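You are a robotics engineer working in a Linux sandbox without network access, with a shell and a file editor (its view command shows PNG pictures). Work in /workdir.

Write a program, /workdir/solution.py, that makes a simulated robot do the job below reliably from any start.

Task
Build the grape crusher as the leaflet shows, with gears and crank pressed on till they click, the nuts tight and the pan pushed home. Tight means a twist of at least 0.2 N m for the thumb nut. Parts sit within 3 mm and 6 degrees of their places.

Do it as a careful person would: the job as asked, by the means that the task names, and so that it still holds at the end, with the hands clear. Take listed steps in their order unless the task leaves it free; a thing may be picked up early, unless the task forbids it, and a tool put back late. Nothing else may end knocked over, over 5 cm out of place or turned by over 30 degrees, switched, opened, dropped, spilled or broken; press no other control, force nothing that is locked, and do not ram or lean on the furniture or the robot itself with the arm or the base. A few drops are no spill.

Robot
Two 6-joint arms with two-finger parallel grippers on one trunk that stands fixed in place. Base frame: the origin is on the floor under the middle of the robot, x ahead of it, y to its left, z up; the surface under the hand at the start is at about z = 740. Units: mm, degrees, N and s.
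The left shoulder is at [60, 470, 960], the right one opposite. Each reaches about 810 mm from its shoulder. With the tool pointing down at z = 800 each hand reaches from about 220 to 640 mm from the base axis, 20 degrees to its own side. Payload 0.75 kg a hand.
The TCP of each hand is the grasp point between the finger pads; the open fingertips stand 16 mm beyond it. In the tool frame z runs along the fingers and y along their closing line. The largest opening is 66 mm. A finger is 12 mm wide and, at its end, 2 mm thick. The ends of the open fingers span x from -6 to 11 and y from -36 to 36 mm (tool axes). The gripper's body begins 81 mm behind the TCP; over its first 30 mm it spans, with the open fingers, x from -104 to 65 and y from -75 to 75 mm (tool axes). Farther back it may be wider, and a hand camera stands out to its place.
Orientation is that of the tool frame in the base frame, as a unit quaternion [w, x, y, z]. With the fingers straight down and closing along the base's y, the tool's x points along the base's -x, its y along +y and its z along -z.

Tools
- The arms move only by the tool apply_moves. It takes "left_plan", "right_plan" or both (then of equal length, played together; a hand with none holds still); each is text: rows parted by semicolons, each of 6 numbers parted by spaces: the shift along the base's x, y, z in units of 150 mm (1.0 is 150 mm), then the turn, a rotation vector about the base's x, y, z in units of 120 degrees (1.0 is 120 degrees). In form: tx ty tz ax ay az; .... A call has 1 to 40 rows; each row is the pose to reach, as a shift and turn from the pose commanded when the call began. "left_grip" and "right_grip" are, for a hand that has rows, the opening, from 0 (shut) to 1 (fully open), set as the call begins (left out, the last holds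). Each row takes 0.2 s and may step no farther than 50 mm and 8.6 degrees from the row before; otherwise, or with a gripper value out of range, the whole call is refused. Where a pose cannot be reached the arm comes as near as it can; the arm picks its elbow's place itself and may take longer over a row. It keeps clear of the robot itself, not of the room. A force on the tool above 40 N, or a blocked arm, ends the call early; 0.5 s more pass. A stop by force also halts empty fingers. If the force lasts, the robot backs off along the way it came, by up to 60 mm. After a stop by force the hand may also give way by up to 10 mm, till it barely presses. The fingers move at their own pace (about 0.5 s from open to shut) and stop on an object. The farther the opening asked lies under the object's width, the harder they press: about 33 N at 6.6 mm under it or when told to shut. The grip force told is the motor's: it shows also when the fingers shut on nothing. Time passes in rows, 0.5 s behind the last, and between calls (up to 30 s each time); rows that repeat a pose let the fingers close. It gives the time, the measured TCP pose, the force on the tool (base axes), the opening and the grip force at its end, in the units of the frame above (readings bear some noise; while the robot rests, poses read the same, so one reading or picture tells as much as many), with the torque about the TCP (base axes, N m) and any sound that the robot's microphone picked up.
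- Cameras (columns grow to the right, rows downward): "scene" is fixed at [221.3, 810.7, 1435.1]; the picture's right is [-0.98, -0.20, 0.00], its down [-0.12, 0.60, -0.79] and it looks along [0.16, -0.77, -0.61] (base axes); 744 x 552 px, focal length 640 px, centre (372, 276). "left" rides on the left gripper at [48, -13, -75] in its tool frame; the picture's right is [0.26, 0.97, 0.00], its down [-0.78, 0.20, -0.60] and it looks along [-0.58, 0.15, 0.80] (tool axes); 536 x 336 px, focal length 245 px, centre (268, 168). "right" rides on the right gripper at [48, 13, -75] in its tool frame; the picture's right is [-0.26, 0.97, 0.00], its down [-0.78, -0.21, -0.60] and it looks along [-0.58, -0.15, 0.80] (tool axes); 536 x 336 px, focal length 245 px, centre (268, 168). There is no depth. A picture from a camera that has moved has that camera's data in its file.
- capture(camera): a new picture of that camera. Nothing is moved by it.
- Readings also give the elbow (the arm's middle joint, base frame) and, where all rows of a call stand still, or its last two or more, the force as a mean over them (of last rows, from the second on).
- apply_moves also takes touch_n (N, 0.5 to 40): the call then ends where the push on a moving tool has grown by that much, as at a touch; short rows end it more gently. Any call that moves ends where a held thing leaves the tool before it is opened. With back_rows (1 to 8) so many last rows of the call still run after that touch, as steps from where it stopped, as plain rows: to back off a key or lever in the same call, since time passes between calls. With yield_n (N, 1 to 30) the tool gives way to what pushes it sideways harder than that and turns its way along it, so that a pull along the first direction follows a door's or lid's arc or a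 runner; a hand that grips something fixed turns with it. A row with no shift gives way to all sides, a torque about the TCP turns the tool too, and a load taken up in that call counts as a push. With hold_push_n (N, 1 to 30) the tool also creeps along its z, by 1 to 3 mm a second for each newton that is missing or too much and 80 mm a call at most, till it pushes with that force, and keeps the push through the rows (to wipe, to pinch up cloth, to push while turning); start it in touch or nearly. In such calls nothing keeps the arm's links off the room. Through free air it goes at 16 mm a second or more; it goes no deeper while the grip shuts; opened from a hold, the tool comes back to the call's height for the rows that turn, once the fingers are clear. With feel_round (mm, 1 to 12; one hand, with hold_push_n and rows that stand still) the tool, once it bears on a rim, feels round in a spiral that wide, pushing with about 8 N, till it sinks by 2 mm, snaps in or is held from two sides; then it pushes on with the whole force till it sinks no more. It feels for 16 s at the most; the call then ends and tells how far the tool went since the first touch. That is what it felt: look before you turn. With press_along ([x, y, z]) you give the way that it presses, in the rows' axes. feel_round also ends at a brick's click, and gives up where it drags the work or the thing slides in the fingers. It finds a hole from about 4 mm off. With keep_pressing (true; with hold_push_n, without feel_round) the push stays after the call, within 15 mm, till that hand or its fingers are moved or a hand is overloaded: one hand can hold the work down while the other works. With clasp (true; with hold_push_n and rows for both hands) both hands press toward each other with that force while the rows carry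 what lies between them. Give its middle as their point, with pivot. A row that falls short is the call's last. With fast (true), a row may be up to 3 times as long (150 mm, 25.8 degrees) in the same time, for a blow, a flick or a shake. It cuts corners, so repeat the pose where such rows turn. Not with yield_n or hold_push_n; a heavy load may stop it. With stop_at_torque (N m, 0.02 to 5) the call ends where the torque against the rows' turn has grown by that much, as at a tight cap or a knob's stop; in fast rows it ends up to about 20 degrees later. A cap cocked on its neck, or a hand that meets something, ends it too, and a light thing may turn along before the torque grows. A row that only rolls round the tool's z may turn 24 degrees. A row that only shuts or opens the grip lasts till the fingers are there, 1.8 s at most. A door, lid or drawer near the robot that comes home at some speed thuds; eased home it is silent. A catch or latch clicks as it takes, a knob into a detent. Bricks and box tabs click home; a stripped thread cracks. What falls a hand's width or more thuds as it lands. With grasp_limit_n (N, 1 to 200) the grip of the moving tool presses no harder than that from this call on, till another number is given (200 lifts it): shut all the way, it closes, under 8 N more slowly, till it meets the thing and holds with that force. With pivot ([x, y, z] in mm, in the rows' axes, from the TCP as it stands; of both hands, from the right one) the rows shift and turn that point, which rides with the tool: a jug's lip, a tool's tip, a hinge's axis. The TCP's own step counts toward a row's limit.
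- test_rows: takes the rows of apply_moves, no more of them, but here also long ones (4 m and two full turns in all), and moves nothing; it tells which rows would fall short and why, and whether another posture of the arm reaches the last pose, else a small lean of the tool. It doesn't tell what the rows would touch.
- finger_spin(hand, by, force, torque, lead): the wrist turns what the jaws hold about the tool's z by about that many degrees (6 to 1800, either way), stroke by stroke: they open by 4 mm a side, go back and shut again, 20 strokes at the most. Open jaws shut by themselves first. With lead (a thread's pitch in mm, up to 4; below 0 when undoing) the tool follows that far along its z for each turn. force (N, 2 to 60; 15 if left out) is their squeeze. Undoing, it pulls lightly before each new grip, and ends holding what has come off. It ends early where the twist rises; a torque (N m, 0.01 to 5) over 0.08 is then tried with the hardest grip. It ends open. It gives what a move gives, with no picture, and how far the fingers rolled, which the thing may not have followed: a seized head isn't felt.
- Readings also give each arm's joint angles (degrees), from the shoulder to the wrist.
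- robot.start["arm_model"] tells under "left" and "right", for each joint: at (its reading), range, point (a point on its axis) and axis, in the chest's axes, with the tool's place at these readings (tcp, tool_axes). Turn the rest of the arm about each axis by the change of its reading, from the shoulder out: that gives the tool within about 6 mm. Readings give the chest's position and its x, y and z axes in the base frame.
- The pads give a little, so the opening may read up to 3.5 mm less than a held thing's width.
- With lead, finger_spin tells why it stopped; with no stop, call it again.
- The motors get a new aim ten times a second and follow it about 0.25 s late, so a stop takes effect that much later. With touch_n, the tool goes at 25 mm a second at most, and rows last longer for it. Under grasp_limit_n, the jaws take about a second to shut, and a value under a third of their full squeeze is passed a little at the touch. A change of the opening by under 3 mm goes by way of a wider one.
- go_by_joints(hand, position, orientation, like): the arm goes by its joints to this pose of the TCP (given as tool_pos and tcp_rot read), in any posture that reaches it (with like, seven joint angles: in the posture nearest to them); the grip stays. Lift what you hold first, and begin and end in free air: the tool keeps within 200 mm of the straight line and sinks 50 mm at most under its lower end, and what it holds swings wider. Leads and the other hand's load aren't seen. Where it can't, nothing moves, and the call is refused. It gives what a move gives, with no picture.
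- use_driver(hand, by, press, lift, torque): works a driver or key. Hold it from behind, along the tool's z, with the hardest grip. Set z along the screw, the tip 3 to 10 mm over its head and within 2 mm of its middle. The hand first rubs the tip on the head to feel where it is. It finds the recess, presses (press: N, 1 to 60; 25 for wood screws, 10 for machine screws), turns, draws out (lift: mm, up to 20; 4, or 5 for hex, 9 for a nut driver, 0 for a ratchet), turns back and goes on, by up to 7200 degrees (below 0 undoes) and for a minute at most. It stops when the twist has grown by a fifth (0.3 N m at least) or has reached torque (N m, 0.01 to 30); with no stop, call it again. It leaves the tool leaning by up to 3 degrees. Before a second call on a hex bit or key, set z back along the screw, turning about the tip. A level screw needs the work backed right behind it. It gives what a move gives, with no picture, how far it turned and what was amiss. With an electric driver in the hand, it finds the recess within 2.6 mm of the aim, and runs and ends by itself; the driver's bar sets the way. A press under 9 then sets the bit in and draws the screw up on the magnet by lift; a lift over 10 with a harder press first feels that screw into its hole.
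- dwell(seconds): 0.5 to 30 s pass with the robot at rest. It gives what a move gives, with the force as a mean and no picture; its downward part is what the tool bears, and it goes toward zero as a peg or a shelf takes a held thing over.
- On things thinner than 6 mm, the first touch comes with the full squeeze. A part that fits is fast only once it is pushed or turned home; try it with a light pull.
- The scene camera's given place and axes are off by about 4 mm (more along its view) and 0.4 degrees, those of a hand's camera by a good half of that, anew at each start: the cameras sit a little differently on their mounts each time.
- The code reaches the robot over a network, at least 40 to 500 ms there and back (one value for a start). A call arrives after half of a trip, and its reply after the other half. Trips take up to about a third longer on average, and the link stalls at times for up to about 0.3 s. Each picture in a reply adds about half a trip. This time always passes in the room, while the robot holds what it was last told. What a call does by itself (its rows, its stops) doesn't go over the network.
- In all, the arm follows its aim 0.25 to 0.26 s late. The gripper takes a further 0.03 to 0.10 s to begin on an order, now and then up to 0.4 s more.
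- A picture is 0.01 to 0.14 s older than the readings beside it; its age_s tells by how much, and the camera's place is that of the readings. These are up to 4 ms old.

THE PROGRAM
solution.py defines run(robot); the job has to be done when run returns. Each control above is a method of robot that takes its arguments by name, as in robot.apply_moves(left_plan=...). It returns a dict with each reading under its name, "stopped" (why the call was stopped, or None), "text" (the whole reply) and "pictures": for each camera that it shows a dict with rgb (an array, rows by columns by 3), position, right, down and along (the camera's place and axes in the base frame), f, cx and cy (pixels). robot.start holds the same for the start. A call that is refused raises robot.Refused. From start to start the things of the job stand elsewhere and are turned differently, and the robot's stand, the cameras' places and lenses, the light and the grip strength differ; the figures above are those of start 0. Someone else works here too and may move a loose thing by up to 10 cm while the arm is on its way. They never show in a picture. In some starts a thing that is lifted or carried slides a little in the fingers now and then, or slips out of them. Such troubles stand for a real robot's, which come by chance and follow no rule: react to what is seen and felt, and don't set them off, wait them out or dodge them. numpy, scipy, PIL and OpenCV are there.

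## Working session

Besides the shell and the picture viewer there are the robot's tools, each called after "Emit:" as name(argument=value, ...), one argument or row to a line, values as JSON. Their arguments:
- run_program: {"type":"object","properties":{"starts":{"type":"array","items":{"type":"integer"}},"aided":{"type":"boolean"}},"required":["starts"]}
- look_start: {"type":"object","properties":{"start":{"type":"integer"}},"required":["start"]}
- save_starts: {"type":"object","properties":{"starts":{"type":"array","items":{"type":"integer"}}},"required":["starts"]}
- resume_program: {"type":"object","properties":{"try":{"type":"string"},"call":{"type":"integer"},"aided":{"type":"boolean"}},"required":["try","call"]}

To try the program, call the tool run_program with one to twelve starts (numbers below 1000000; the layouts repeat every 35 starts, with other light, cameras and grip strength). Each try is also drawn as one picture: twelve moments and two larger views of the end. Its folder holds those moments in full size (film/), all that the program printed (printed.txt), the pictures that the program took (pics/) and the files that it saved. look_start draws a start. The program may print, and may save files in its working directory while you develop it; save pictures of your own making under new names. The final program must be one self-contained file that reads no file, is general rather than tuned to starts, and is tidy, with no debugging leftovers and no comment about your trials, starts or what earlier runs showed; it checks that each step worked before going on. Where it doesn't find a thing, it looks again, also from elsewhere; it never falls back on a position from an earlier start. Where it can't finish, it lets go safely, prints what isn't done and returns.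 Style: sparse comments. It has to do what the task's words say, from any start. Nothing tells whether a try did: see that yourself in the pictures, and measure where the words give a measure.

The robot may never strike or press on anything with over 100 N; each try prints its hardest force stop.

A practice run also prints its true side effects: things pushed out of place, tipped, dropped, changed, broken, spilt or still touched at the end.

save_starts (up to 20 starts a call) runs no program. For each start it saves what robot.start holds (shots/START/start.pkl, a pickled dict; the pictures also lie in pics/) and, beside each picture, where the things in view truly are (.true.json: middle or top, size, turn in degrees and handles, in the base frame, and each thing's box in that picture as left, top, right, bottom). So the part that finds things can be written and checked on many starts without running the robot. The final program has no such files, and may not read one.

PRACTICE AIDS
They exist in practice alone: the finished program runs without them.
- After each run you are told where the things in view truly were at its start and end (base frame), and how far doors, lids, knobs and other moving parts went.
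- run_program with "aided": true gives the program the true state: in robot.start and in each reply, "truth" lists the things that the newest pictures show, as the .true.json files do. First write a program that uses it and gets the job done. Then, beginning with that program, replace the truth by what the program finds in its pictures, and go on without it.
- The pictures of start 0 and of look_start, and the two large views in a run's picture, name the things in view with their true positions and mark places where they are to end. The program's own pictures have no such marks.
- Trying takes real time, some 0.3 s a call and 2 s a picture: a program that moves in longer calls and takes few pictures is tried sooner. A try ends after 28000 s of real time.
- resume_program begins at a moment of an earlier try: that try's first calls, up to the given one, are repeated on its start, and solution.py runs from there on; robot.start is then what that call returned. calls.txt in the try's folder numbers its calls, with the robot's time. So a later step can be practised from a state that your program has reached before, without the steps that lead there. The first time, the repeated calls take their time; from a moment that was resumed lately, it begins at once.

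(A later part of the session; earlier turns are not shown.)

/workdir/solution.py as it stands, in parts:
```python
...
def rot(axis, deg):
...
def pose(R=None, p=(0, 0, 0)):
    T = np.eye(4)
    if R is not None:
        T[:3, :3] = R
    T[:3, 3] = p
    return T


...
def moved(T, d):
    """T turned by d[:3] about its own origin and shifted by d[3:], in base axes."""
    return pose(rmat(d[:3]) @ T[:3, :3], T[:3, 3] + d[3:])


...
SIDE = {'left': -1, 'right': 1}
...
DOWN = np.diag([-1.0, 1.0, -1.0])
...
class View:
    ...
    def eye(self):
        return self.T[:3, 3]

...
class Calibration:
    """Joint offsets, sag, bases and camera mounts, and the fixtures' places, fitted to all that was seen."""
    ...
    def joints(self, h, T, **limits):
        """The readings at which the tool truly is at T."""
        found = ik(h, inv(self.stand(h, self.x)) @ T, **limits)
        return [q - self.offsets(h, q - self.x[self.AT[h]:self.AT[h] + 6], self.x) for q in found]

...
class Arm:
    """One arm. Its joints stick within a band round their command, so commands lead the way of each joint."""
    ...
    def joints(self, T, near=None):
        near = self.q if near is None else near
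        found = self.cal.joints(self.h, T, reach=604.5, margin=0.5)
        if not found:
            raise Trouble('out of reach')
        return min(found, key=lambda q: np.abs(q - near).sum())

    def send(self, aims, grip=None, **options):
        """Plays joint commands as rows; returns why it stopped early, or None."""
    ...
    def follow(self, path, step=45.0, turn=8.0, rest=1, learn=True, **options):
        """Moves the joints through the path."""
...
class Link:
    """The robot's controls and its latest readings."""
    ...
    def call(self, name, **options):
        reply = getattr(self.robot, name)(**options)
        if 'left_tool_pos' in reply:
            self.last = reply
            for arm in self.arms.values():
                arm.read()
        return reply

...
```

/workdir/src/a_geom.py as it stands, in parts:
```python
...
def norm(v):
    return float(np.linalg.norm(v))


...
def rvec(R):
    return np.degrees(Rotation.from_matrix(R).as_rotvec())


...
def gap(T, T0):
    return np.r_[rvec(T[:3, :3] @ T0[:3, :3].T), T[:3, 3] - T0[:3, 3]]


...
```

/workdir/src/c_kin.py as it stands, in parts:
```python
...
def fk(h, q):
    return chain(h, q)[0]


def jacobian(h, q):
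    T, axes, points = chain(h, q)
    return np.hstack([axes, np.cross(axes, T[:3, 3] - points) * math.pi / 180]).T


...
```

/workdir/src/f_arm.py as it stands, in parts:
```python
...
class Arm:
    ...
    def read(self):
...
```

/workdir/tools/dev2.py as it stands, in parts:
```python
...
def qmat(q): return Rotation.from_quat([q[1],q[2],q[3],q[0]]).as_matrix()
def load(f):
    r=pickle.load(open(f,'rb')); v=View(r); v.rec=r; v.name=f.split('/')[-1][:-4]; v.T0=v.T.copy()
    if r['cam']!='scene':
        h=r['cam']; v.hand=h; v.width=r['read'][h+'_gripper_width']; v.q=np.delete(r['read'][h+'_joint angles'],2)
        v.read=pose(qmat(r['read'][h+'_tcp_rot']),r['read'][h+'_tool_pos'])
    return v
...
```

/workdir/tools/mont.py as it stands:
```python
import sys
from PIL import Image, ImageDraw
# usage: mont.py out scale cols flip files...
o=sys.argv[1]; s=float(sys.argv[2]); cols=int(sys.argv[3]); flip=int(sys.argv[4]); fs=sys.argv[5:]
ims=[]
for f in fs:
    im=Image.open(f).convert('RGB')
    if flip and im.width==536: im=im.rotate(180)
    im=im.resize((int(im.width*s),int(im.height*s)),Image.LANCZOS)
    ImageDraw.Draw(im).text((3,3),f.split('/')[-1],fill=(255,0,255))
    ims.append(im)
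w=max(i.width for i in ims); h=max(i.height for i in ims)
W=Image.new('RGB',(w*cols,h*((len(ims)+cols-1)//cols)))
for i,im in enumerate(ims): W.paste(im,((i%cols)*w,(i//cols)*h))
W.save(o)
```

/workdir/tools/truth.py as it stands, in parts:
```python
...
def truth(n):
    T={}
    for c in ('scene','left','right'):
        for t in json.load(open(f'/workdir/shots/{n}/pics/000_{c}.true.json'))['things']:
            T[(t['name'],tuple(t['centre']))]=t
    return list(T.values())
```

View /workdir/v/a.png

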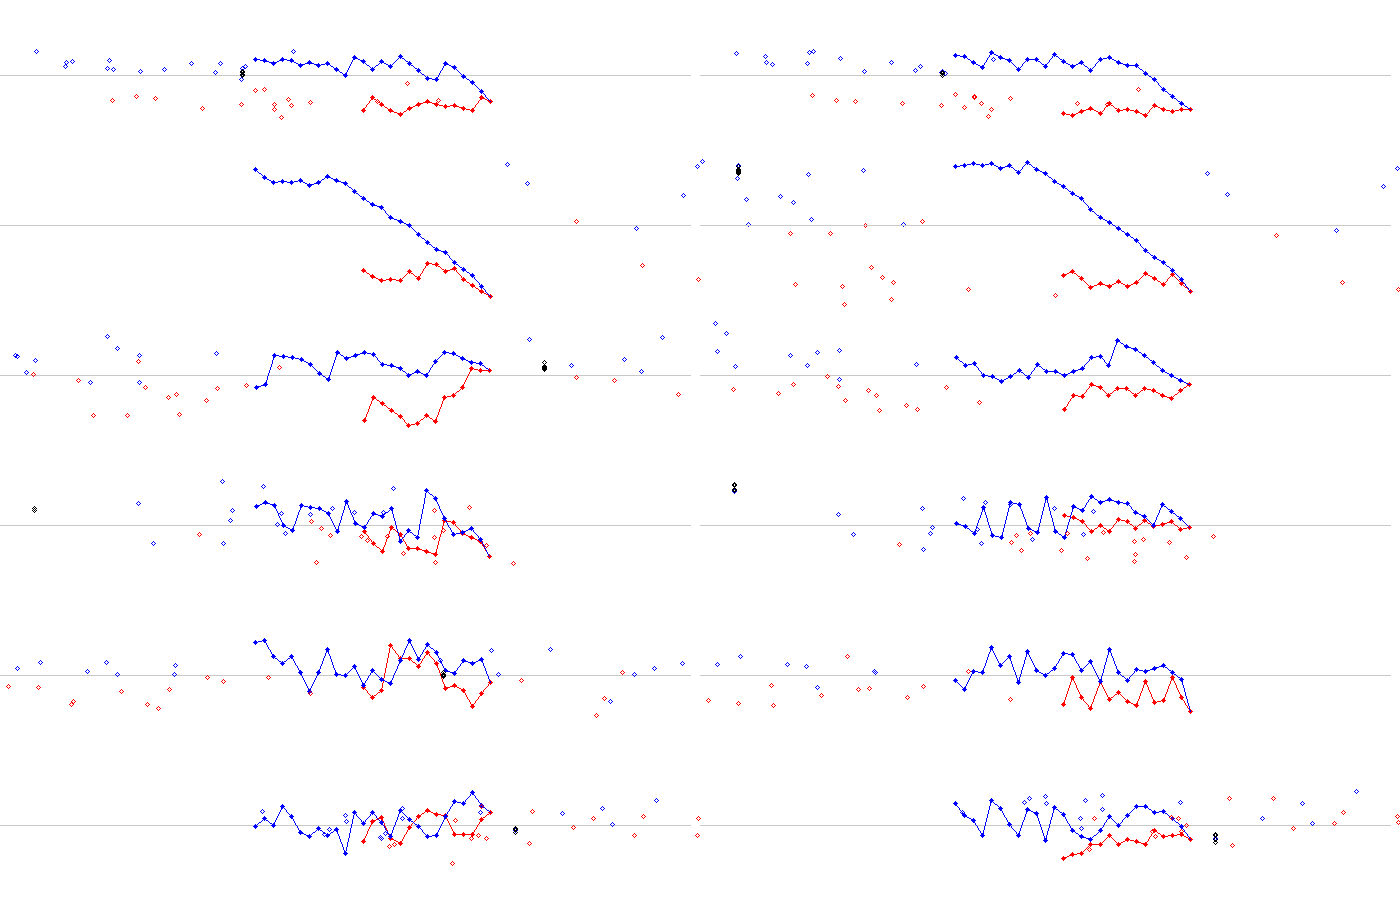

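```bash
cd /workdir && cat > tools/lg5.py <<'EOF'
exec(open('/workdir/tools/dev2.py').read())
np.set_printoptions(precision=2,suppress=True,linewidth=200,floatmode='fixed',sign=' ')
L=pickle.load(open(sys.argv[1],'rb')); aim=np.array([l[1] for l in L]); q=np.array([l[2] for l in L])
for i in range(1,41):
    print(q[i]-q[i-1], gap(fk('right',q[i]),fk('right',aim[i])), L[i][4])
EOF
python3 tools/lg5.py runs/011_start1/log.pkl
```

```text
[ 0.06  0.15  0.31  0.07  0.49  0.16] [-0.05 -0.10 -0.25  0.47 -4.90 -2.10] [-0.50 -0.30  1.00]
[ 0.15  0.01  0.09  0.04 -0.19  0.12] [ 0.13 -0.44 -0.22  1.11 -4.05 -0.78] [ 1.30  0.80  1.30]
[ 0.14 -0.03  0.27 -0.04 -0.06  0.22] [ 0.13 -0.58 -0.26  0.89 -4.19 -0.44] [ 1.60 -0.30  1.80]
[ 0.03  0.15  0.06  0.19  0.48  0.09] [-0.03 -0.22 -0.32  0.30 -5.11 -1.12] [ 0.00  0.20  1.20]
[ 0.25  0.06 -0.02  0.01 -0.15  0.23] [ 0.18 -0.56 -0.28  0.69 -3.35  0.36] [ 1.30  1.10  1.20]
[-0.00  0.18  0.20  0.27  0.20 -0.02] [ 0.11 -0.28 -0.32  0.37 -4.26 -1.09] [ 0.50  0.60  0.70]
[ 0.11  0.02  0.11  0.06 -0.03  0.17] [ 0.22 -0.44 -0.37  0.72 -3.97 -0.21] [ 2.30  0.80  1.10]
[ 0.07  0.16 -0.00  0.01  0.04  0.07] [ 0.21 -0.58 -0.35  1.56 -4.00 -0.06] [ 1.20  0.90  1.10]
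[ 0.04  0.24  0.19  0.21  0.44  0.06] [-0.06 -0.08 -0.38  0.36 -5.19 -2.35] [-2.10 -1.00  1.00]
[ 0.25  0.02  0.08  0.02 -0.20  0.31] [ 0.17 -0.39 -0.43  0.57 -3.62 -1.08] [ 1.90  0.00  1.20]
[ 0.05  0.03  0.03  0.12  0.13  0.02] [ 0.23 -0.49 -0.40  1.11 -3.75 -0.02] [ 0.40 -0.40  0.80]
[ 0.07  0.23  0.05  0.15  0.44  0.11] [ 0.03 -0.12 -0.43  0.39 -4.37 -1.38] [-0.20 -1.40  0.80]
[ 0.13 -0.03  0.21 -0.02 -0.19  0.12] [ 0.12 -0.43 -0.40  0.83 -4.14 -0.53] [ 1.30  0.20  1.70]
[ 0.09 -0.01  0.19  0.13 -0.10  0.03] [ 0.26 -0.61 -0.38  1.13 -4.02  0.18] [ 0.50 -0.90  1.30]
[-0.01  0.06 -0.04  0.02  0.36  0.09] [-0.01  0.06 -0.46 -1.25 -4.22 -2.19] [-1.50 -2.00  0.50]
[ 0.00  0.03 -0.03  0.00 -0.00  0.00] [-0.10  0.38 -0.48 -2.67 -3.75 -3.97] [-2.10 -1.00  0.60]
[ 0.00  0.02 -0.03  0.00 -0.00  0.00] [-0.18  0.70 -0.49 -4.11 -3.29 -5.63] [-2.00 -1.40  0.60]
[ 0.03 -0.03  0.02 -0.40 -0.14 -0.11] [-0.50  0.64 -0.24 -4.92 -3.31 -7.13] [-2.50 -2.20 -0.20]
[-0.00 -0.00 -0.00  0.02 -0.15 -0.01] [-0.48  0.85 -0.27 -6.02 -2.61 -8.58] [-1.40 -0.50 -0.40]
[ 0.01  0.04 -0.02 -0.04 -0.06 -0.10] [ -0.59   1.09  -0.19  -7.28  -2.09 -10.42] [-3.60 -1.40 -0.80]
[-0.10 -0.02 -0.05  0.04 -0.26 -0.22] [ -0.51   1.11  -0.13  -7.34  -1.66 -11.33] [-1.70 -0.40 -1.20]
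[-0.06 -0.01 -0.02 -0.09  0.01 -0.24] [ -0.70   1.30   0.05  -8.24  -1.87 -12.83] [-2.00 -1.00 -0.80]
[-0.03 -0.01 -0.45 -0.05  0.23  0.02] [ -0.67   1.43   0.02  -8.29  -0.72 -12.00] [-2.80 -1.40 -0.70]
[-0.13 -0.03  0.03 -0.15 -0.56 -0.30] [ -0.60   1.12   0.16  -7.35  -0.58 -12.92] [ 0.90  1.20 -0.50]
[-0.26  0.01 -0.13 -0.02  0.19 -0.23] [ -0.79   1.44   0.12  -7.26  -2.04 -14.23] [-2.40 -1.10 -2.10]
[ 0.01  0.06 -0.25 -0.29 -0.24 -0.06] [ -0.85   1.25   0.24  -6.80  -0.94 -14.76] [-1.50  0.40 -1.50]
[-0.15 -0.03 -0.15 -0.04  0.14 -0.02] [ -0.93   1.51   0.12  -7.00  -1.48 -15.46] [-1.80 -0.70 -1.20]
[-0.03 -0.00 -0.15 -0.54 -0.09  0.13] [ -1.23   1.37   0.13  -6.60  -1.76 -16.21] [-1.80 -0.90 -1.60]
[ 0.00 -0.03 -0.04 -0.01 -0.32 -0.00] [ -1.08   1.37   0.09  -7.01  -0.56 -16.93] [ 0.70  0.70 -1.80]
[-0.28  0.02 -0.09  0.38 -0.19 -0.57] [ -0.87   1.54   0.19  -6.48  -0.77 -17.96] [-0.50  0.70 -1.40]
[ 0.00 -0.05 -0.00 -0.60 -0.02  0.29] [ -1.27   1.54   0.10  -6.93  -1.44 -19.30] [-0.40 -1.10 -2.50]
[-0.09  0.00 -0.29 -0.05  0.16 -0.04] [ -1.31   1.73   0.06  -6.99  -1.16 -19.47] [ 0.40  1.30 -1.50]
[-0.24 -0.24  0.01  0.26 -0.53 -0.48] [ -0.87   1.46   0.11  -5.82  -0.91 -18.21] [ 1.90  1.90 -1.20]
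[ 0.02 -0.01 -0.19 -0.08  0.28  0.05] [ -1.03   1.82   0.12  -7.22  -0.34 -19.07] [-1.10 -0.10 -1.90]
[-0.06 -0.14 -0.17 -0.60 -0.24  0.14] [ -1.18   1.40   0.10  -6.02  -0.49 -18.17] [ 2.10  1.70 -1.70]
[-0.02 -0.03 -0.02 -0.07  0.16  0.01] [ -1.36   1.78   0.08  -7.52  -0.50 -19.74] [-0.50 -0.40 -1.60]
[-0.32 -0.13 -0.08  0.30 -0.45 -0.60] [ -0.99   1.57   0.16  -5.84  -0.76 -19.03] [ 2.50  2.10 -0.60]
[-0.02 -0.07  0.06 -0.48 -0.08  0.11] [ -1.34   1.59   0.17  -6.40  -1.40 -20.47] [ 0.10  0.10 -2.40]
[-0.02 -0.13 -0.13  0.01 -0.37 -0.02] [ -1.03   1.41   0.13  -6.18   0.09 -19.61] [ 2.20  1.90 -1.60]
[-0.09 -0.11  0.01 -0.06  0.03  0.07] [ -1.08   1.67  -0.01  -7.02  -0.22 -20.40] [ 0.60  1.60 -1.80]
```

```bash
cd /workdir && cat > src/t3.py <<'EOF'

import pickle
def toolR(az, tilt, roll):
    return rot([math.sin(math.radians(az)), -math.cos(math.radians(az)), 0], tilt) @ rot(Z, roll) @ DOWN
def run(robot):
    link = Link(robot); cal = Calibration(np.eye(4)); L = []
    link.arms = {h: Arm(link, h, cal) for h in SIDE}
    a = link.arms['right']; rng = np.random.default_rng(1)
    def go(tag, d, n, rest=0):
        q0 = a.aim.copy()
        r = a.send([q0 + d * (i + 1) / n for i in range(n)] + [q0 + d] * rest)
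        L.append((tag, a.aim.copy(), a.q.copy(), link.last['time'], a.force, a.torque, r))
    def cart(tag, d, n=1):
        T = moved(fk('right', a.aim), np.array(d, float))
        go(tag, a.joints(T) - a.aim, n)
    def byj(tag, d):
        q = a.aim + d; T = fk('right', q); x, y, z, w = Rotation.from_matrix(T[:3, :3]).as_quat()
        r = link.call('go_by_joints', hand='right', position=list(map(float, T[:3, 3])), orientation=[float(v) for v in (w, x, y, z)], like=[float(v) for v in np.insert(q, 2, 0)])
        a.aim = q
        L.append((tag, a.aim.copy(), a.q.copy(), link.last['time'], a.force, a.torque, None))
    a.follow([a.joints(pose(toolR(40, 30, 0), [520, -130, 960.]))], rest=2)
    go('pre', np.eye(6)[5] * 3, 5)
    for k in range(16): go('roll', np.eye(6)[5] * .1, 1)
    cart('pre', [0, 0, 0, 0, 0, -20], 10)
    for k in range(16): cart('z.2', [0, 0, 0, 0, 0, -.2])
    for k in range(12): cart('z1', [0, 0, 0, 0, 0, -1])
    go('pre', np.ones(6) * 2, 10)
    for k in range(14): byj('byj', np.ones(6) * .1)
    for k in range(10): go('slow', np.ones(6) * .1, 8)
    pickle.dump(L, open('log.pkl', 'wb'))
EOF
cat src/[a-k]_*.py src/t3.py > solution.py
cat > tools/lg5.py <<'EOF'
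exec(open('/workdir/tools/dev2.py').read())
np.set_printoptions(precision=2,suppress=True,linewidth=200,floatmode='fixed',sign=' ')
L=pickle.load(open(sys.argv[1],'rb')); aim=np.array([l[1] for l in L]); q=np.array([l[2] for l in L])
for i in range(1,len(L)):
    print('%-4s'%L[i][0],q[i]-q[i-1], gap(fk('right',q[i]),fk('right',aim[i])), '%.1f'%(L[i][3]-L[i-1][3]))
EOF
```

```text
(no output)
```

Emit:
run_program(
  starts=[1],
)

```text
start 1: the program ran to its end; ended at 76 s after 72 calls; force stops 0; side effects: crusher base is still touched; picture: runs/012_start1/film.png
truly, at the start (base frame, mm): mash pan middle [360.0, 218.0, 773.0], turned 62.0 degrees; bearing block middle [385.0, -182.0, 748.0], turned -125.0 degrees; bearing block middle [485.0, -16.0, 749.0], turned -16.0 degrees; bearing block middle [370.0, -103.0, 748.0], turned -151.0 degrees; bearing block middle [512.0, 282.0, 754.0], turned 90.0 degrees; short shaft roller middle [468.0, -344.0, 776.0], turned -92.0 degrees; long shaft roller middle [456.0, -413.0, 776.0], turned -92.0 degrees; clamp bar middle [442.0, -275.0, 749.0], turned -178.0 degrees; clamp bar middle [665.0, -358.0, 749.0], turned 86.0 degrees; hopper middle [561.0, 136.0, 776.0], turned 7.0 degrees; gear middle [512.0, -481.0, 795.0], turned -92.0 degrees; gear middle [510.0, -545.0, 795.0], turned -92.0 degrees; crank middle [382.0, 52.0, 798.0], turned -90.0 degrees; thumb nut middle [306.0, -510.0, 748.0], turned -43.0 degrees; thumb nut middle [311.0, -571.0, 748.0], turned 134.0 degrees; thumb nut middle [589.0, -495.0, 759.0], turned -79.0 degrees
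truly, at the end (base frame, mm): mash pan middle [360.0, 218.0, 773.0], turned 62.0 degrees; bearing block middle [385.0, -182.0, 748.0], turned -125.0 degrees; bearing block middle [485.0, -16.0, 749.0], turned -16.0 degrees; bearing block middle [370.0, -103.0, 748.0], turned -151.0 degrees; bearing block middle [512.0, 282.0, 754.0], turned 90.0 degrees; short shaft roller middle [468.0, -344.0, 776.0], turned -92.0 degrees; long shaft roller middle [456.0, -413.0, 776.0], turned -92.0 degrees; clamp bar middle [442.0, -275.0, 749.0], turned -178.0 degrees; clamp bar middle [665.0, -358.0, 749.0], turned 86.0 degrees; hopper middle [561.0, 136.0, 776.0], turned 7.0 degrees; crank middle [382.0, 52.0, 798.0], turned -90.0 degrees; thumb nut middle [306.0, -510.0, 748.0], turned -43.0 degrees; thumb nut middle [311.0, -571.0, 748.0], turned 134.0 degrees; thumb nut middle [589.0, -495.0, 759.0], turned -79.0 degrees; crusher frame middle [515.0, -150.0, 811.0], turned -90.0 degrees; hopper board middle [457.0, 141.0, 787.0], turned -90.0 degrees
```

```bash
cd /workdir && python3 tools/lg5.py runs/012_start1/log.pkl
```

```text
roll [ 0.00  0.01 -0.03 -0.00  0.01  0.00] [-0.55  0.45  0.66 -5.60 -0.60 -6.68] 0.8
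roll [-0.02  0.00 -0.00  0.01 -0.00  0.07] [-0.55  0.44  0.66 -5.49 -0.72 -6.68] 0.8
roll [ 0.01 -0.02  0.01 -0.46 -0.01  0.88] [-0.60  0.41  0.12 -4.89 -1.59 -6.58] 0.7
roll [ 0.01 -0.00 -0.00 -0.03  0.00  0.02] [-0.66  0.37  0.20 -4.89 -1.58 -6.58] 0.8
roll [-0.01  0.00 -0.02  0.00  0.01 -0.00] [-0.69  0.33  0.29 -4.81 -1.59 -6.48] 0.8
roll [-0.03  0.02 -0.01  0.47 -0.14 -0.03] [-0.29  0.45  0.23 -4.87 -0.63 -6.34] 0.7
roll [-0.01  0.00 -0.02  0.00  0.01 -0.00] [-0.33  0.40  0.32 -4.79 -0.63 -6.25] 0.8
roll [-0.01  0.01 -0.01  0.03 -0.00 -0.03] [-0.35  0.38  0.40 -4.70 -0.64 -6.25] 0.8
roll [ 0.02  0.02 -0.04 -0.14  0.05  0.30] [-0.40  0.38  0.30 -4.61 -0.71 -6.28] 0.7
roll [-0.01  0.02 -0.03  0.00  0.01 -0.00] [-0.44  0.35  0.38 -4.50 -0.70 -6.30] 0.8
roll [-0.02 -0.01  0.02  0.06 -0.07  0.09] [-0.36  0.33  0.36 -4.38 -0.66 -6.17] 0.8
roll [ 0.02 -0.00 -0.03 -0.00  0.02  0.01] [-0.39  0.28  0.45 -4.40 -0.49 -5.98] 0.7
roll [-0.00  0.01 -0.01 -0.02 -0.00  0.12] [-0.39  0.27  0.44 -4.31 -0.50 -5.98] 0.8
roll [-0.01 -0.01  0.01  0.00  0.00 -0.01] [-0.43  0.24  0.52 -4.30 -0.59 -5.98] 0.8
roll [-0.00  0.01 -0.00 -0.04 -0.04  0.24] [-0.39  0.24  0.41 -4.11 -0.62 -6.01] 0.7
roll [ 0.00  0.01  0.00  0.00 -0.01 -0.00] [-0.44  0.21  0.50 -4.11 -0.62 -6.10] 0.8
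pre  [-0.00  0.80  1.75  0.07 -3.36 -0.05] [ 0.03 -0.45  0.34 -2.26  0.30 -0.07] 2.6
z.2  [-0.03 -0.01  0.31  0.06 -0.20 -0.05] [-0.00 -0.36  0.32 -2.77 -0.36 -1.46] 0.7
z.2  [ 0.01  0.02 -0.02 -0.07  0.06  0.03] [-0.09 -0.34  0.33 -2.79 -0.51 -1.49] 0.8
z.2  [-0.01  0.01  0.03  0.05  0.02 -0.03] [-0.09 -0.27  0.32 -2.96 -0.62 -1.61] 0.8
z.2  [ 0.00  0.02  0.01  0.00 -0.02 -0.00] [-0.09 -0.27  0.32 -2.95 -0.62 -1.60] 0.7
z.2  [ 0.01  0.01  0.02  0.00 -0.02  0.00] [-0.10 -0.25  0.33 -3.03 -0.61 -1.59] 0.8
z.2  [-0.01  0.01  0.02  0.00 -0.02 -0.01] [-0.11 -0.25  0.32 -3.03 -0.70 -1.57] 0.8
z.2  [-0.02  0.06  0.02  0.06 -0.02  0.05] [-0.08 -0.14  0.24 -3.02 -0.80 -2.10] 0.7
z.2  [ 0.00  0.01  0.00  0.00 -0.01 -0.00] [-0.08 -0.14  0.24 -3.02 -0.79 -2.00] 0.8
z.2  [ 0.01  0.16  0.06 -0.07 -0.10  0.02] [-0.20 -0.07  0.24 -3.04 -0.87 -3.66] 0.8
z.2  [ 0.00  0.01  0.00  0.00 -0.01 -0.00] [-0.20 -0.07  0.24 -3.04 -0.87 -3.55] 0.7
z.2  [-0.01  0.01 -0.00  0.00 -0.01 -0.01] [-0.21 -0.07  0.24 -2.94 -0.96 -3.45] 0.8
z.2  [ 0.00  0.01  0.00  0.00 -0.01 -0.00] [-0.21 -0.07  0.24 -2.94 -0.96 -3.34] 0.7
z.2  [ 0.00  0.00  0.00  0.00  0.00  0.00] [-0.21 -0.07  0.24 -2.94 -0.96 -3.14] 0.8
z.2  [-0.01  0.02 -0.01  0.00 -0.01 -0.00] [-0.21 -0.07  0.24 -2.85 -0.97 -3.04] 0.8
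z.2  [ 0.00  0.01  0.00  0.00 -0.01 -0.00] [-0.21 -0.06  0.24 -2.85 -0.97 -2.94] 0.8
z.2  [ 0.01 -0.02 -0.00 -0.00  0.02  0.01] [-0.20 -0.07  0.24 -2.95 -0.87 -2.55] 0.8
z1   [ 0.01  0.03 -0.01 -0.05 -0.14  0.02] [-0.17 -0.18  0.24 -2.54 -0.69 -1.58] 0.7
z1   [-0.01  0.06 -0.07  0.07 -0.14 -0.03] [-0.05 -0.27  0.23 -1.98 -0.25 -0.53] 0.8
z1   [-0.00 -0.00  0.11  0.03 -0.24  0.07] [ 0.08 -0.35  0.14 -1.80 -0.12  0.21] 0.8
z1   [-0.03 -0.03  0.27  0.06 -0.32 -0.06] [ 0.14 -0.40  0.13 -1.93 -0.45  0.26] 0.7
z1   [ 0.00  0.16  0.05  0.00 -0.25 -0.01] [ 0.16 -0.43  0.12 -1.59 -0.18 -0.25] 0.8
z1   [ 0.01  0.09  0.08  0.00 -0.13 -0.00] [ 0.14 -0.41  0.12 -1.64 -0.15 -0.43] 0.8
z1   [-0.02  0.08  0.00  0.00 -0.10 -0.02] [ 0.14 -0.43  0.11 -1.29 -0.17 -0.05] 0.7
z1   [ 0.02  0.02  0.08  0.00 -0.08  0.01] [ 0.13 -0.41  0.12 -1.52 -0.13  0.35] 0.8
z1   [-0.02  0.08  0.37  0.07 -0.41  0.03] [ 0.16 -0.33  0.02 -1.93 -0.59 -1.26] 0.8
z1   [ 0.01  0.01 -0.00 -0.07  0.06  0.03] [ 0.08 -0.30  0.03 -2.03 -0.73 -0.48] 0.7
z1   [ 0.00 -0.00  0.14  0.04 -0.14 -0.02] [ 0.10 -0.29  0.03 -2.29 -0.81 -0.16] 0.8
z1   [-0.01  0.00  0.10  0.00 -0.13 -0.01] [ 0.12 -0.32  0.03 -2.32 -0.92  0.41] 0.8
pre  [ 1.72  1.90  2.16  1.48  1.67  2.15] [-0.06 -0.79 -0.22  0.47 -4.07  0.84] 2.5
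byj  [-0.11  0.94 -0.50  0.77  0.97 -0.69] [-0.44  0.25  0.08  0.20 -4.63 -4.68] 0.8
byj  [-0.03  0.03 -0.03  0.08  0.01  0.00] [-0.32 -0.01  0.04  1.87 -5.05 -3.16] 0.8
byj  [-0.00  0.06  0.01  0.00 -0.07 -0.01] [-0.24 -0.34  0.06  3.52 -5.39 -1.98] 0.8
byj  [ 0.00  0.01  0.02 -0.02 -0.02  0.03] [-0.17 -0.66  0.07  5.07 -5.81 -0.48] 0.7
byj  [-0.03  0.09 -0.16  0.06  0.18  0.05] [-0.09 -0.85  0.01  6.85 -6.13  1.12] 0.8
byj  [-0.02  0.03 -0.04  0.02  0.06  0.12] [ 0.01 -1.09 -0.10  8.45 -6.57  2.68] 0.7
byj  [-0.01  0.05 -0.06 -0.08  0.07  0.14] [ 0.04 -1.37 -0.17 10.19 -7.05  4.15] 0.8
byj  [-0.01 -0.02  0.04  0.04 -0.08  0.20] [ 0.24 -1.67 -0.36 11.87 -7.35  5.91] 0.8
byj  [-0.01  0.00 -0.00 -0.00  0.00 -0.01] [ 0.32 -2.00 -0.34 13.54 -7.75  7.57] 0.7
byj  [-0.03  0.03 -0.07  0.06  0.13 -0.04] [ 0.40 -2.23 -0.32 15.12 -8.15  9.22] 0.8
byj  [-0.02 -0.01  0.01  0.03 -0.00 -0.03] [ 0.50 -2.54 -0.29 16.71 -8.54 10.87] 0.8
byj  [ 0.00  0.01 -0.02 -0.01  0.03  0.12] [ 0.59 -2.82 -0.36 18.30 -8.84 12.53] 0.7
byj  [-0.02 -0.01  0.01  0.02 -0.00 -0.05] [ 0.69 -3.14 -0.32 19.91 -9.23 14.16] 0.8
byj  [-0.01  0.01 -0.01  0.02 -0.00  0.09] [ 0.82 -3.43 -0.39 21.60 -9.52 15.78] 0.8
slow [-0.06  0.01 -0.00  0.17  0.04 -0.03] [ 0.99 -3.62 -0.47 23.21 -9.97 17.32] 2.1
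slow [-0.02  0.01 -0.04  0.06  0.08  0.05] [  1.12  -3.85  -0.53  24.78 -10.26  19.01] 2.2
slow [-0.02 -0.01  0.03  0.03 -0.04  0.16] [  1.28  -4.13  -0.69  26.50 -10.64  20.59] 2.2
slow [-0.03 -0.01  0.03  0.09 -0.07 -0.04] [  1.45  -4.45  -0.71  28.24 -10.93  22.22] 2.1
slow [-0.03  0.07 -0.17  0.03  0.30  0.18] [  1.50  -4.54  -0.85  29.81 -11.33  23.76] 2.2
slow [-0.02 -0.03  0.07 -0.03 -0.14  0.25] [  1.68  -4.89  -1.07  31.70 -11.69  25.40] 2.2
slow [ 0.01 -0.01 -0.02 -0.01  0.08  0.24] [  1.81  -5.11  -1.25  33.20 -11.93  27.15] 2.1
slow [ 0.01  0.00  0.03 -0.07 -0.08  0.14] [  1.92  -5.47  -1.32  34.98 -12.15  28.65] 2.2
slow [-0.01 -0.01  0.02 -0.02  0.00  0.03] [  2.00  -5.79  -1.32  36.61 -12.53  30.22] 2.1
slow [-0.03  0.02 -0.03  0.10  0.07  0.03] [  2.14  -6.01  -1.38  38.21 -12.76  31.75] 2.3
```

```bash
cd /workdir && python3 - <<'EOF'
s=open('src/t3.py').read()
i=s.index("    a.follow([a.joints(pose"); j=s.index("    pickle.dump")
s=s[:i]+'''    a.follow([a.joints(pose(toolR(40, 30, 0), [480, -170, 1060.]))], rest=2)
    go('pre', np.eye(6)[4] * 3, 5)
    for k in range(24): go('pitch', np.eye(6)[4] * .1, 1)
    go('pre', np.eye(6)[5] * 3, 5)
    for k in range(24): go('roll', np.eye(6)[5] * .1, 1)
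    cart('pre', [0, 0, 0, 0, 0, -25], 10)
    for k in range(24): cart('z1', [0, 0, 0, 0, 0, -1])
'''+s[j:]
open('src/t3.py','w').write(s)
EOF
cat src/[a-k]_*.py src/t3.py > solution.py
```

```text
(no output)
```

Emit:
run_program(
  starts=[0],
)

```text
start 0: the program ran to its end; ended at 74 s after 76 calls; force stops 0; side effects: none; picture: runs/013_start0/film.png
truly, at the start (base frame, mm): mash pan middle [348.0, 315.0, 773.0], turned 81.0 degrees; bearing block middle [623.0, 59.0, 748.0], turned 89.0 degrees; bearing block middle [349.0, -38.0, 748.0], turned 29.0 degrees; bearing block middle [442.0, 83.0, 748.0], turned -59.0 degrees; bearing block middle [472.0, 389.0, 748.0], turned -45.0 degrees; short shaft roller middle [434.0, -255.0, 776.0], turned -86.0 degrees; long shaft roller middle [428.0, -326.0, 776.0], turned -86.0 degrees; clamp bar middle [443.0, -521.0, 749.0], turned 176.0 degrees; clamp bar middle [664.0, -437.0, 747.0], turned -94.0 degrees; hopper middle [601.0, 258.0, 775.0], turned -15.0 degrees; gear middle [490.0, -388.0, 795.0], turned -86.0 degrees; gear middle [494.0, -452.0, 795.0], turned -86.0 degrees; crank middle [366.0, 153.0, 798.0], turned -90.0 degrees; thumb nut middle [304.0, -232.0, 748.0], turned -22.0 degrees; thumb nut middle [560.0, -285.0, 759.0], turned -61.0 degrees; thumb nut middle [315.0, -414.0, 748.0], turned 32.0 degrees
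truly, at the end (base frame, mm): mash pan middle [348.0, 315.0, 773.0], turned 81.0 degrees; bearing block middle [623.0, 59.0, 748.0], turned 89.0 degrees; bearing block middle [349.0, -38.0, 748.0], turned 29.0 degrees; bearing block middle [442.0, 83.0, 748.0], turned -59.0 degrees; bearing block middle [472.0, 389.0, 748.0], turned -45.0 degrees; short shaft roller middle [434.0, -255.0, 776.0], turned -86.0 degrees; long shaft roller middle [428.0, -326.0, 776.0], turned -86.0 degrees; clamp bar middle [443.0, -521.0, 749.0], turned 176.0 degrees; clamp bar middle [664.0, -437.0, 747.0], turned -94.0 degrees; hopper middle [601.0, 258.0, 775.0], turned -15.0 degrees; gear middle [490.0, -388.0, 795.0], turned -86.0 degrees; gear middle [494.0, -452.0, 795.0], turned -86.0 degrees; crank middle [366.0, 153.0, 798.0], turned -90.0 degrees; thumb nut middle [304.0, -232.0, 748.0], turned -22.0 degrees; thumb nut middle [560.0, -285.0, 759.0], turned -61.0 degrees; thumb nut middle [315.0, -414.0, 748.0], turned 32.0 degrees
```

```bash
cd /workdir && python3 tools/lg5.py runs/013_start0/log.pkl | cut -c1-84
```

```text
pitch [ 0.00  0.00 -0.09 -0.08  0.14  0.02] [ 0.09  0.30  0.14 -1.33  0.58 -3.62] 0.
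pitch [-0.01  0.02 -0.04  0.00  0.02 -0.00] [ 0.14  0.21  0.14 -0.96  0.75 -3.39] 0.
pitch [-0.00 -0.00 -0.12 -0.00  0.59 -0.07] [-0.09  0.49  0.23 -1.91  0.14 -3.29] 0.
pitch [-0.00  0.01 -0.04 -0.00  0.03  0.00] [-0.03  0.41  0.23 -1.62  0.33 -3.02] 0.
pitch [-0.01  0.00 -0.03  0.00  0.02 -0.00] [ 0.03  0.32  0.22 -1.28  0.49 -2.69] 0.
pitch [-0.05  0.03 -0.04  0.13  0.02  0.03] [ 0.19  0.32  0.12 -0.86  0.65 -2.55] 0.
pitch [ 0.05 -0.04  0.05 -0.10 -0.18  0.05] [ 0.28  0.06  0.12 -0.42  1.11 -2.15] 0.
pitch [-0.01 -0.01  0.02  0.02  0.25 -0.01] [ 0.20  0.21  0.12 -0.85  0.79 -2.41] 1.
pitch [-0.01  0.02 -0.00  0.00 -0.01 -0.01] [ 0.26  0.12  0.11 -0.50  0.96 -2.36] 0.
pitch [-0.01  0.00 -0.01  0.03  0.24 -0.09] [ 0.17  0.22  0.20 -0.86  0.75 -2.52] 0.
pitch [-0.02  0.02  0.00  0.00  0.02 -0.02] [ 0.21  0.16  0.19 -0.50  0.74 -2.53] 0.
pitch [-0.02  0.03  0.12 -0.03  0.02  0.08] [ 0.17  0.23  0.09 -0.43  0.48 -3.49] 0.
pitch [ 0.05 -0.02  0.27 -0.02 -0.13  0.03] [ 0.15  0.24  0.10 -0.77  0.61 -4.78] 0.
pitch [-0.01 -0.02  0.05 -0.02 -0.03  0.00] [ 0.19  0.14  0.08 -0.52  0.58 -4.74] 0.
pitch [-0.00 -0.04  0.05  0.02  0.69  0.01] [-0.13  0.65  0.10 -2.32 -0.52 -5.57] 0.
pitch [-0.01  0.01 -0.06 -0.00  0.04 -0.00] [-0.07  0.57  0.10 -1.94 -0.34 -5.22] 0.
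pitch [ 0.02 -0.01 -0.00 -0.05 -0.03  0.02] [-0.02  0.43  0.09 -1.64 -0.08 -4.91] 0.
pitch [-0.02  0.02 -0.06 -0.05  0.31  0.01] [-0.16  0.54  0.09 -1.83 -0.55 -5.04] 0.
pitch [-0.03 -0.02  0.00  0.08 -0.04 -0.12] [-0.04  0.42  0.16 -1.48 -0.31 -4.67] 0.
pitch [-0.01  0.01  0.02 -0.10  0.07  0.01] [-0.12  0.37  0.14 -1.20 -0.64 -4.90] 1.
pitch [ 0.02  0.01 -0.02 -0.08  0.04  0.12] [-0.11  0.30  0.05 -0.93 -0.53 -4.78] 0.
pitch [ 0.01 -0.04  0.04 -0.05 -0.05 -0.08] [-0.09  0.13  0.12 -0.63 -0.42 -4.50] 0.
pitch [-0.01  0.01 -0.05  0.05  0.51  0.00] [-0.26  0.46  0.14 -1.61 -0.97 -4.82] 0.
pitch [-0.01  0.00 -0.03  0.05  0.16 -0.01] [-0.24  0.51  0.14 -1.71 -0.96 -4.72] 0.
pre  [-0.01 -0.01 -0.03 -0.33 -0.07  2.87] [-0.48  0.19  0.26 -0.80 -1.68 -4.41] 1.7
roll [ 0.01 -0.00 -0.03 -0.00  0.02  0.01] [-0.51  0.15  0.35 -0.81 -1.60 -4.23] 0.9
roll [-0.00  0.03 -0.05  0.01 -0.09  0.45] [-0.33  0.17  0.03 -0.40 -1.31 -4.05] 0.9
roll [ 0.01 -0.01  0.03 -0.02 -0.02  0.03] [-0.36  0.13  0.10 -0.45 -1.32 -4.07] 0.9
roll [ 0.00  0.00  0.00  0.00  0.00  0.00] [-0.39  0.10  0.19 -0.45 -1.32 -4.07] 0.9
roll [ 0.01 -0.01  0.01 -0.00  0.00  0.00] [-0.42  0.08  0.28 -0.53 -1.31 -4.07] 0.9
roll [ 0.01 -0.00  0.00 -0.03 -0.00  0.24] [-0.41  0.10  0.17 -0.52 -1.33 -4.07] 0.9
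roll [-0.02 -0.01  0.01  0.04 -0.04  0.12] [-0.34  0.09  0.13 -0.43 -1.29 -3.94] 0.9
roll [ 0.01  0.01 -0.01 -0.00 -0.00  0.01] [-0.37  0.06  0.23 -0.43 -1.20 -3.95] 1.1
roll [ 0.04  0.01 -0.01 -0.05 -0.10  0.12] [-0.35 -0.05  0.24 -0.21 -0.86 -3.85] 0.9
roll [-0.00 -0.01  0.03  0.00 -0.00 -0.00] [-0.39 -0.07  0.33 -0.29 -0.94 -3.94] 0.9
roll [-0.03  0.00  0.00  0.21  0.20  0.19] [-0.31  0.24  0.21 -1.02 -0.99 -4.23] 0.9
roll [-0.01 -0.02  0.02  0.05  0.10 -0.01] [-0.35  0.33  0.31 -1.41 -1.16 -4.33] 0.9
roll [ 0.02  0.02 -0.05 -0.07  0.10  0.03] [-0.48  0.32  0.40 -1.48 -1.27 -4.31] 0.9
roll [-0.00 -0.01 -0.01 -0.00  0.01  0.00] [-0.51  0.29  0.49 -1.48 -1.28 -4.22] 0.9
roll [-0.01  0.01 -0.02  0.04 -0.07  0.21] [-0.39  0.27  0.38 -1.21 -1.08 -4.04] 0.9
roll [ 0.00  0.02 -0.02 -0.00 -0.00  0.00] [-0.41  0.24  0.47 -1.13 -1.00 -4.05] 0.9
roll [ 0.01 -0.01 -0.01 -0.03  0.01  0.15] [-0.42  0.23  0.43 -1.13 -0.99 -3.95] 0.9
roll [-0.00 -0.01 -0.01 -0.00  0.01  0.00] [-0.45  0.20  0.53 -1.14 -1.00 -3.86] 0.9
roll [ 0.01  0.01 -0.05 -0.01 -0.13  0.23] [-0.33  0.09  0.41 -0.65 -0.63 -3.47] 0.9
roll [ 0.00 -0.00  0.00 -0.02 -0.00  0.12] [-0.33  0.08  0.39 -0.65 -0.64 -3.47] 0.9
roll [ 0.00  0.00  0.00  0.00  0.00  0.00] [-0.36  0.05  0.49 -0.65 -0.64 -3.47] 0.9
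roll [ 0.00 -0.00  0.03  0.00 -0.04 -0.00] [-0.39  0.02  0.58 -0.64 -0.63 -3.58] 0.9
roll [-0.01  0.00 -0.05  0.19  0.35  0.08] [-0.41  0.37  0.60 -1.71 -0.70 -3.74] 0.9
roll [ 0.01  0.00 -0.02 -0.02  0.00  0.13] [-0.41  0.36  0.59 -1.71 -0.62 -3.65] 0.9
pre  [-0.02 -0.03  4.09 -0.29 -4.87  0.29] [-0.13 -0.40  0.05 -0.24 -1.43  1.28] 2.7
z1   [-0.01 -0.00  0.08  0.02 -0.24 -0.02] [-0.02 -0.53  0.04  0.17 -1.20  2.15] 0.9
z1   [ 0.01  0.10  0.09  0.00 -0.17 -0.00] [-0.03 -0.52  0.04  0.41 -0.98  1.97] 0.9
z1   [ 0.00 -0.00  0.04  0.00 -0.04 -0.00] [-0.03 -0.52  0.04  0.39 -0.99  2.76] 0.9
z1   [ 0.00  0.09  0.06  0.00 -0.18 -0.00] [-0.01 -0.54  0.03  0.74 -0.73  2.84] 0.9
z1   [ 0.02  0.01  0.41 -0.01 -0.26  0.01] [-0.11 -0.42  0.04  0.07 -1.02  1.43] 1.0
z1   [-0.02  0.01  0.02  0.07 -0.07 -0.03] [-0.04 -0.42  0.03  0.17 -0.89  2.26] 0.9
z1   [-0.01 -0.00  0.07  0.02 -0.22 -0.02] [ 0.05 -0.54  0.03  0.55 -0.68  3.16] 0.9
z1   [-0.00 -0.01  0.45 -0.01 -0.28 -0.01] [-0.06 -0.42  0.02 -0.12 -1.26  1.67] 0.9
z1   [ 0.00  0.02 -0.01  0.00 -0.01  0.00] [-0.05 -0.42  0.02 -0.03 -1.17  2.57] 0.9
z1   [ 0.00  0.00  0.08 -0.05 -0.19  0.10] [-0.01 -0.51 -0.07  0.28 -1.12  3.26] 0.9
z1   [ 0.01 -0.00  0.36  0.06 -0.26 -0.02] [-0.02 -0.40 -0.06 -0.31 -1.29  2.27] 0.9
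z1   [ 0.02  0.03  0.20  0.00 -0.23  0.00] [-0.02 -0.40 -0.06 -0.41 -1.20  1.98] 0.9
z1   [ 0.02  0.00  0.27 -0.07 -0.21  0.02] [-0.11 -0.38 -0.06 -0.71 -1.43  1.47] 0.9
z1   [ 0.00  0.02  0.01  0.00 -0.04  0.00] [-0.10 -0.40 -0.06 -0.62 -1.34  2.35] 0.9
z1   [-0.03  0.02  0.07  0.02 -0.21 -0.03] [-0.02 -0.50 -0.08 -0.17 -1.28  3.07] 0.9
z1   [-0.02  0.10  0.07  0.08 -0.23 -0.04] [ 0.06 -0.52 -0.09  0.30 -0.96  3.08] 0.9
z1   [ 0.00  0.04  0.13  0.03 -0.20 -0.02] [ 0.09 -0.53 -0.08  0.35 -0.80  3.15] 0.9
z1   [ 0.01  0.04  0.34  0.01 -0.34  0.08] [ 0.10 -0.48 -0.16  0.11 -0.89  2.08] 0.9
z1   [ 0.05  0.04  0.24 -0.09 -0.06 -0.04] [-0.11 -0.36 -0.07 -0.58 -1.20  1.27] 1.0
z1   [-0.02 -0.02  0.13  0.07 -0.15 -0.04] [-0.04 -0.36 -0.08 -0.66 -1.25  1.81] 0.8
z1   [-0.00  0.06  0.16 -0.01 -0.13 -0.00] [-0.10 -0.30 -0.08 -0.77 -1.42  1.44] 1.0
z1   [-0.02 -0.04  0.27  0.03 -0.34  0.05] [-0.00 -0.37 -0.18 -0.71 -1.59  1.57] 0.9
z1   [ 0.01  0.04  0.25 -0.02 -0.16  0.00] [-0.08 -0.28 -0.17 -1.15 -1.83  0.84] 0.9
z1   [ 0.00 -0.00  0.05  0.02 -0.16 -0.01] [-0.01 -0.37 -0.18 -0.91 -1.60  1.78] 0.9
```

```bash
cd /workdir && cat > tools/lg6.py <<'EOF'
exec(open('/workdir/tools/dev2.py').read())
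data=[]
for f,st,n in (('runs/013_start0',0,52),('runs/011_start0',0,41),('runs/011_start1',1,41),('runs/012_start1',1,17)):
    L=pickle.load(open(f+'/log.pkl','rb'))[:n]; s=pickle.load(open('shots/%d/start.pkl'%st,'rb'))
    R0=qmat(s['right_tcp_rot']); print(rvec(R0@DOWN.T))
    data.append((R0,np.array([l[1] for l in L]),np.array([l[2] for l in L])))
def rnd(v,s): return np.round(v/s)*s
H={}
for s in (.002,.0025,1/256,1/255,.004,.005,1/128,1/127,.01):
    H['quat',s]=lambda R,s=s:Rotation.from_quat(rnd(Rotation.from_matrix(R).as_quat(),s)).as_matrix()
for s in (.005,1/128,1/127,.01,math.radians(.5),math.radians(120/255),math.radians(120/256),math.radians(.6),math.radians(.25),math.radians(.4)):
    H['rv',s]=lambda R,s=s:Rotation.from_rotvec(rnd(Rotation.from_matrix(R).as_rotvec(),s)).as_matrix()
    H['rvd',s]=lambda R,s=s:Rotation.from_rotvec(rnd(Rotation.from_matrix(R@DOWN.T).as_rotvec(),s)).as_matrix()@DOWN
    for e in ('xyz','zyx','XYZ'): H[e,s]=lambda R,s=s,e=e:Rotation.from_euler(e,rnd(Rotation.from_matrix(R).as_euler(e),s)).as_matrix()
    H['mat',s]=lambda R,s=s:Rotation.from_matrix(rnd(R,s)).as_matrix()
out=[]
for k,fn in H.items():
  for base in (0,1):
    A=[];B=[]
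    for R0,aim,q in data:
        C=[fk('right',a)[:3,:3]@(R0.T@DOWN if base else np.eye(3)) for a in aim]
        e=np.array([rvec(fn(c)@c.T) for c in C])
        m=np.array([jacobian('right',a)[:3,3:]@(b-a)[3:] for a,b in zip(aim,q)])
        A.append(np.diff(e,axis=0).ravel()); B.append(np.diff(m,axis=0).ravel())
    out.append((np.corrcoef(np.concatenate(A),np.concatenate(B))[0,1],k,base))
out.sort(key=lambda o:-o[0]); print(out[:5])
EOF
python3 tools/lg6.py
```

```text
[-0.8   0.8   0.23]
[-0.8   0.8   0.23]
[-0.69  0.92  0.11]
[-0.69  0.92  0.11]
[(np.float64(0.20625225624971188), ('rv', 0.00821331412703214), 0), (np.float64(0.14453999541382545), ('XYZ', 0.01), 1), (np.float64(0.1445399954138249), ('zyx', 0.01), 1), (np.float64(0.12344719433032288), ('rvd', 0.010471975511965976), 1), (np.float64(0.11293995071182553), ('zyx', 0.004363323129985824), 0)]
```

```bash
cd /workdir
ls runs/009_start0 | head -30; cat tools/truth.py; python3 - <<'EOF'
import json,glob,numpy as np
for s in range(35):
    th={}
    for f in glob.glob(f'/workdir/shots/{s}/pics/*.true.json'):
        d=json.load(open(f))
        if s==0 and 'scene' in f: print(str(d)[:600])
    break
EOF
```

```text
calls.txt
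f-090.pkl
f-090.png
f0000.pkl
f0000.png
f0090.pkl
f0090.png
f0180.pkl
f0180.png
film
film.png
n-045.pkl
n-045.png
n-090.pkl
n-090.png
n0000.pkl
n0000.png
n0045.pkl
n0045.png
n0090.pkl
n0090.png
n0135.pkl
n0135.png
n0180.pkl
n0180.png
pics
printed.txt
solution.py
import json,glob
def truth(n):
    T={}
    for c in ('scene','left','right'):
        for t in json.load(open(f'/workdir/shots/{n}/pics/000_{c}.true.json'))['things']:
            T[(t['name'],tuple(t['centre']))]=t
    return list(T.values())
{'time_s': 0.0, 'things': [{'name': 'mash pan', 'centre': [348.0, 315.0, 773.0], 'size': [89.0, 124.0, 44.0], 'yaw': 81.0, 'tilt': 0, 'foot_top_z': [751.0, 795.0], 'box': [306, 403, 410, 500]}, {'name': 'bearing block', 'centre': [623.0, 59.0, 748.0], 'size': [28.0, 18.0, 17.0], 'yaw': 89.0, 'tilt': 0, 'foot_top_z': [740.0, 757.0], 'box': [218, 295, 236, 314]}, {'name': 'bearing block', 'centre': [349.0, -38.0, 748.0], 'size': [28.0, 18.0, 17.0], 'yaw': 29.0, 'tilt': 0, 'foot_top_z': [740.0, 757.0], 'box': [390, 282, 409, 299]}, {'name': 'bearing block', 'centre': [442.0, 83.0, 748.0], 'size':
```

```bash
cd /workdir && cat > tools/r1.py <<'EOF'
exec(open('/workdir/tools/truth.py').read())
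import numpy as np
S=[np.array([60,470]),np.array([60,-470])]
for s in range(35):
    T=truth(s); out=[]
    fr=[t for t in T if t['name']=='crusher frame']
    for t in T:
        n=t['name']
        if n in('bearing block','thumb nut','clamp bar','mash pan','hopper','gear','crank'):
            d=min(np.linalg.norm(np.array(t['centre'][:2])-q) for q in S)
            if d>640: out.append('%s %d'%(n.split()[-1],d))
    print(s,[tuple(map(int,f['centre'][:2])) for f in fr],' '.join(out))
EOF
python3 tools/r1.py; python3 tools/mont.py v/a.png 1 3 1 runs/009_start0/n0000.png runs/009_start0/n0045.png runs/009_start0/n0090.png runs/009_start0/n0135.png runs/009_start0/n0180.png runs/009_start0/n-090.png
```

```text
0 [] block 697
1 [] 
2 [] 
3 [] bar 644
4 [] hopper 640 nut 658
5 [] block 650
6 [] block 727 bar 644 bar 646
7 [] 
8 [] block 701 bar 656 nut 687
9 [] bar 660 nut 671
10 [] block 706
11 [] bar 665 hopper 650
12 [] block 650 bar 681
13 [] block 706
14 [] bar 655
15 [] bar 697 hopper 651
16 [] block 687 nut 703
17 [] nut 647
18 [] 
19 [] 
20 [] 
21 [] block 689
22 [] bar 646
23 [] block 698 bar 651 bar 648
24 [] bar 683
25 [] block 653
26 [] 
27 [] bar 683
28 [] 
29 [] 
30 [] block 707
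31 [] block 678
32 [] block 647 bar 642
33 [] 
34 [] 
```

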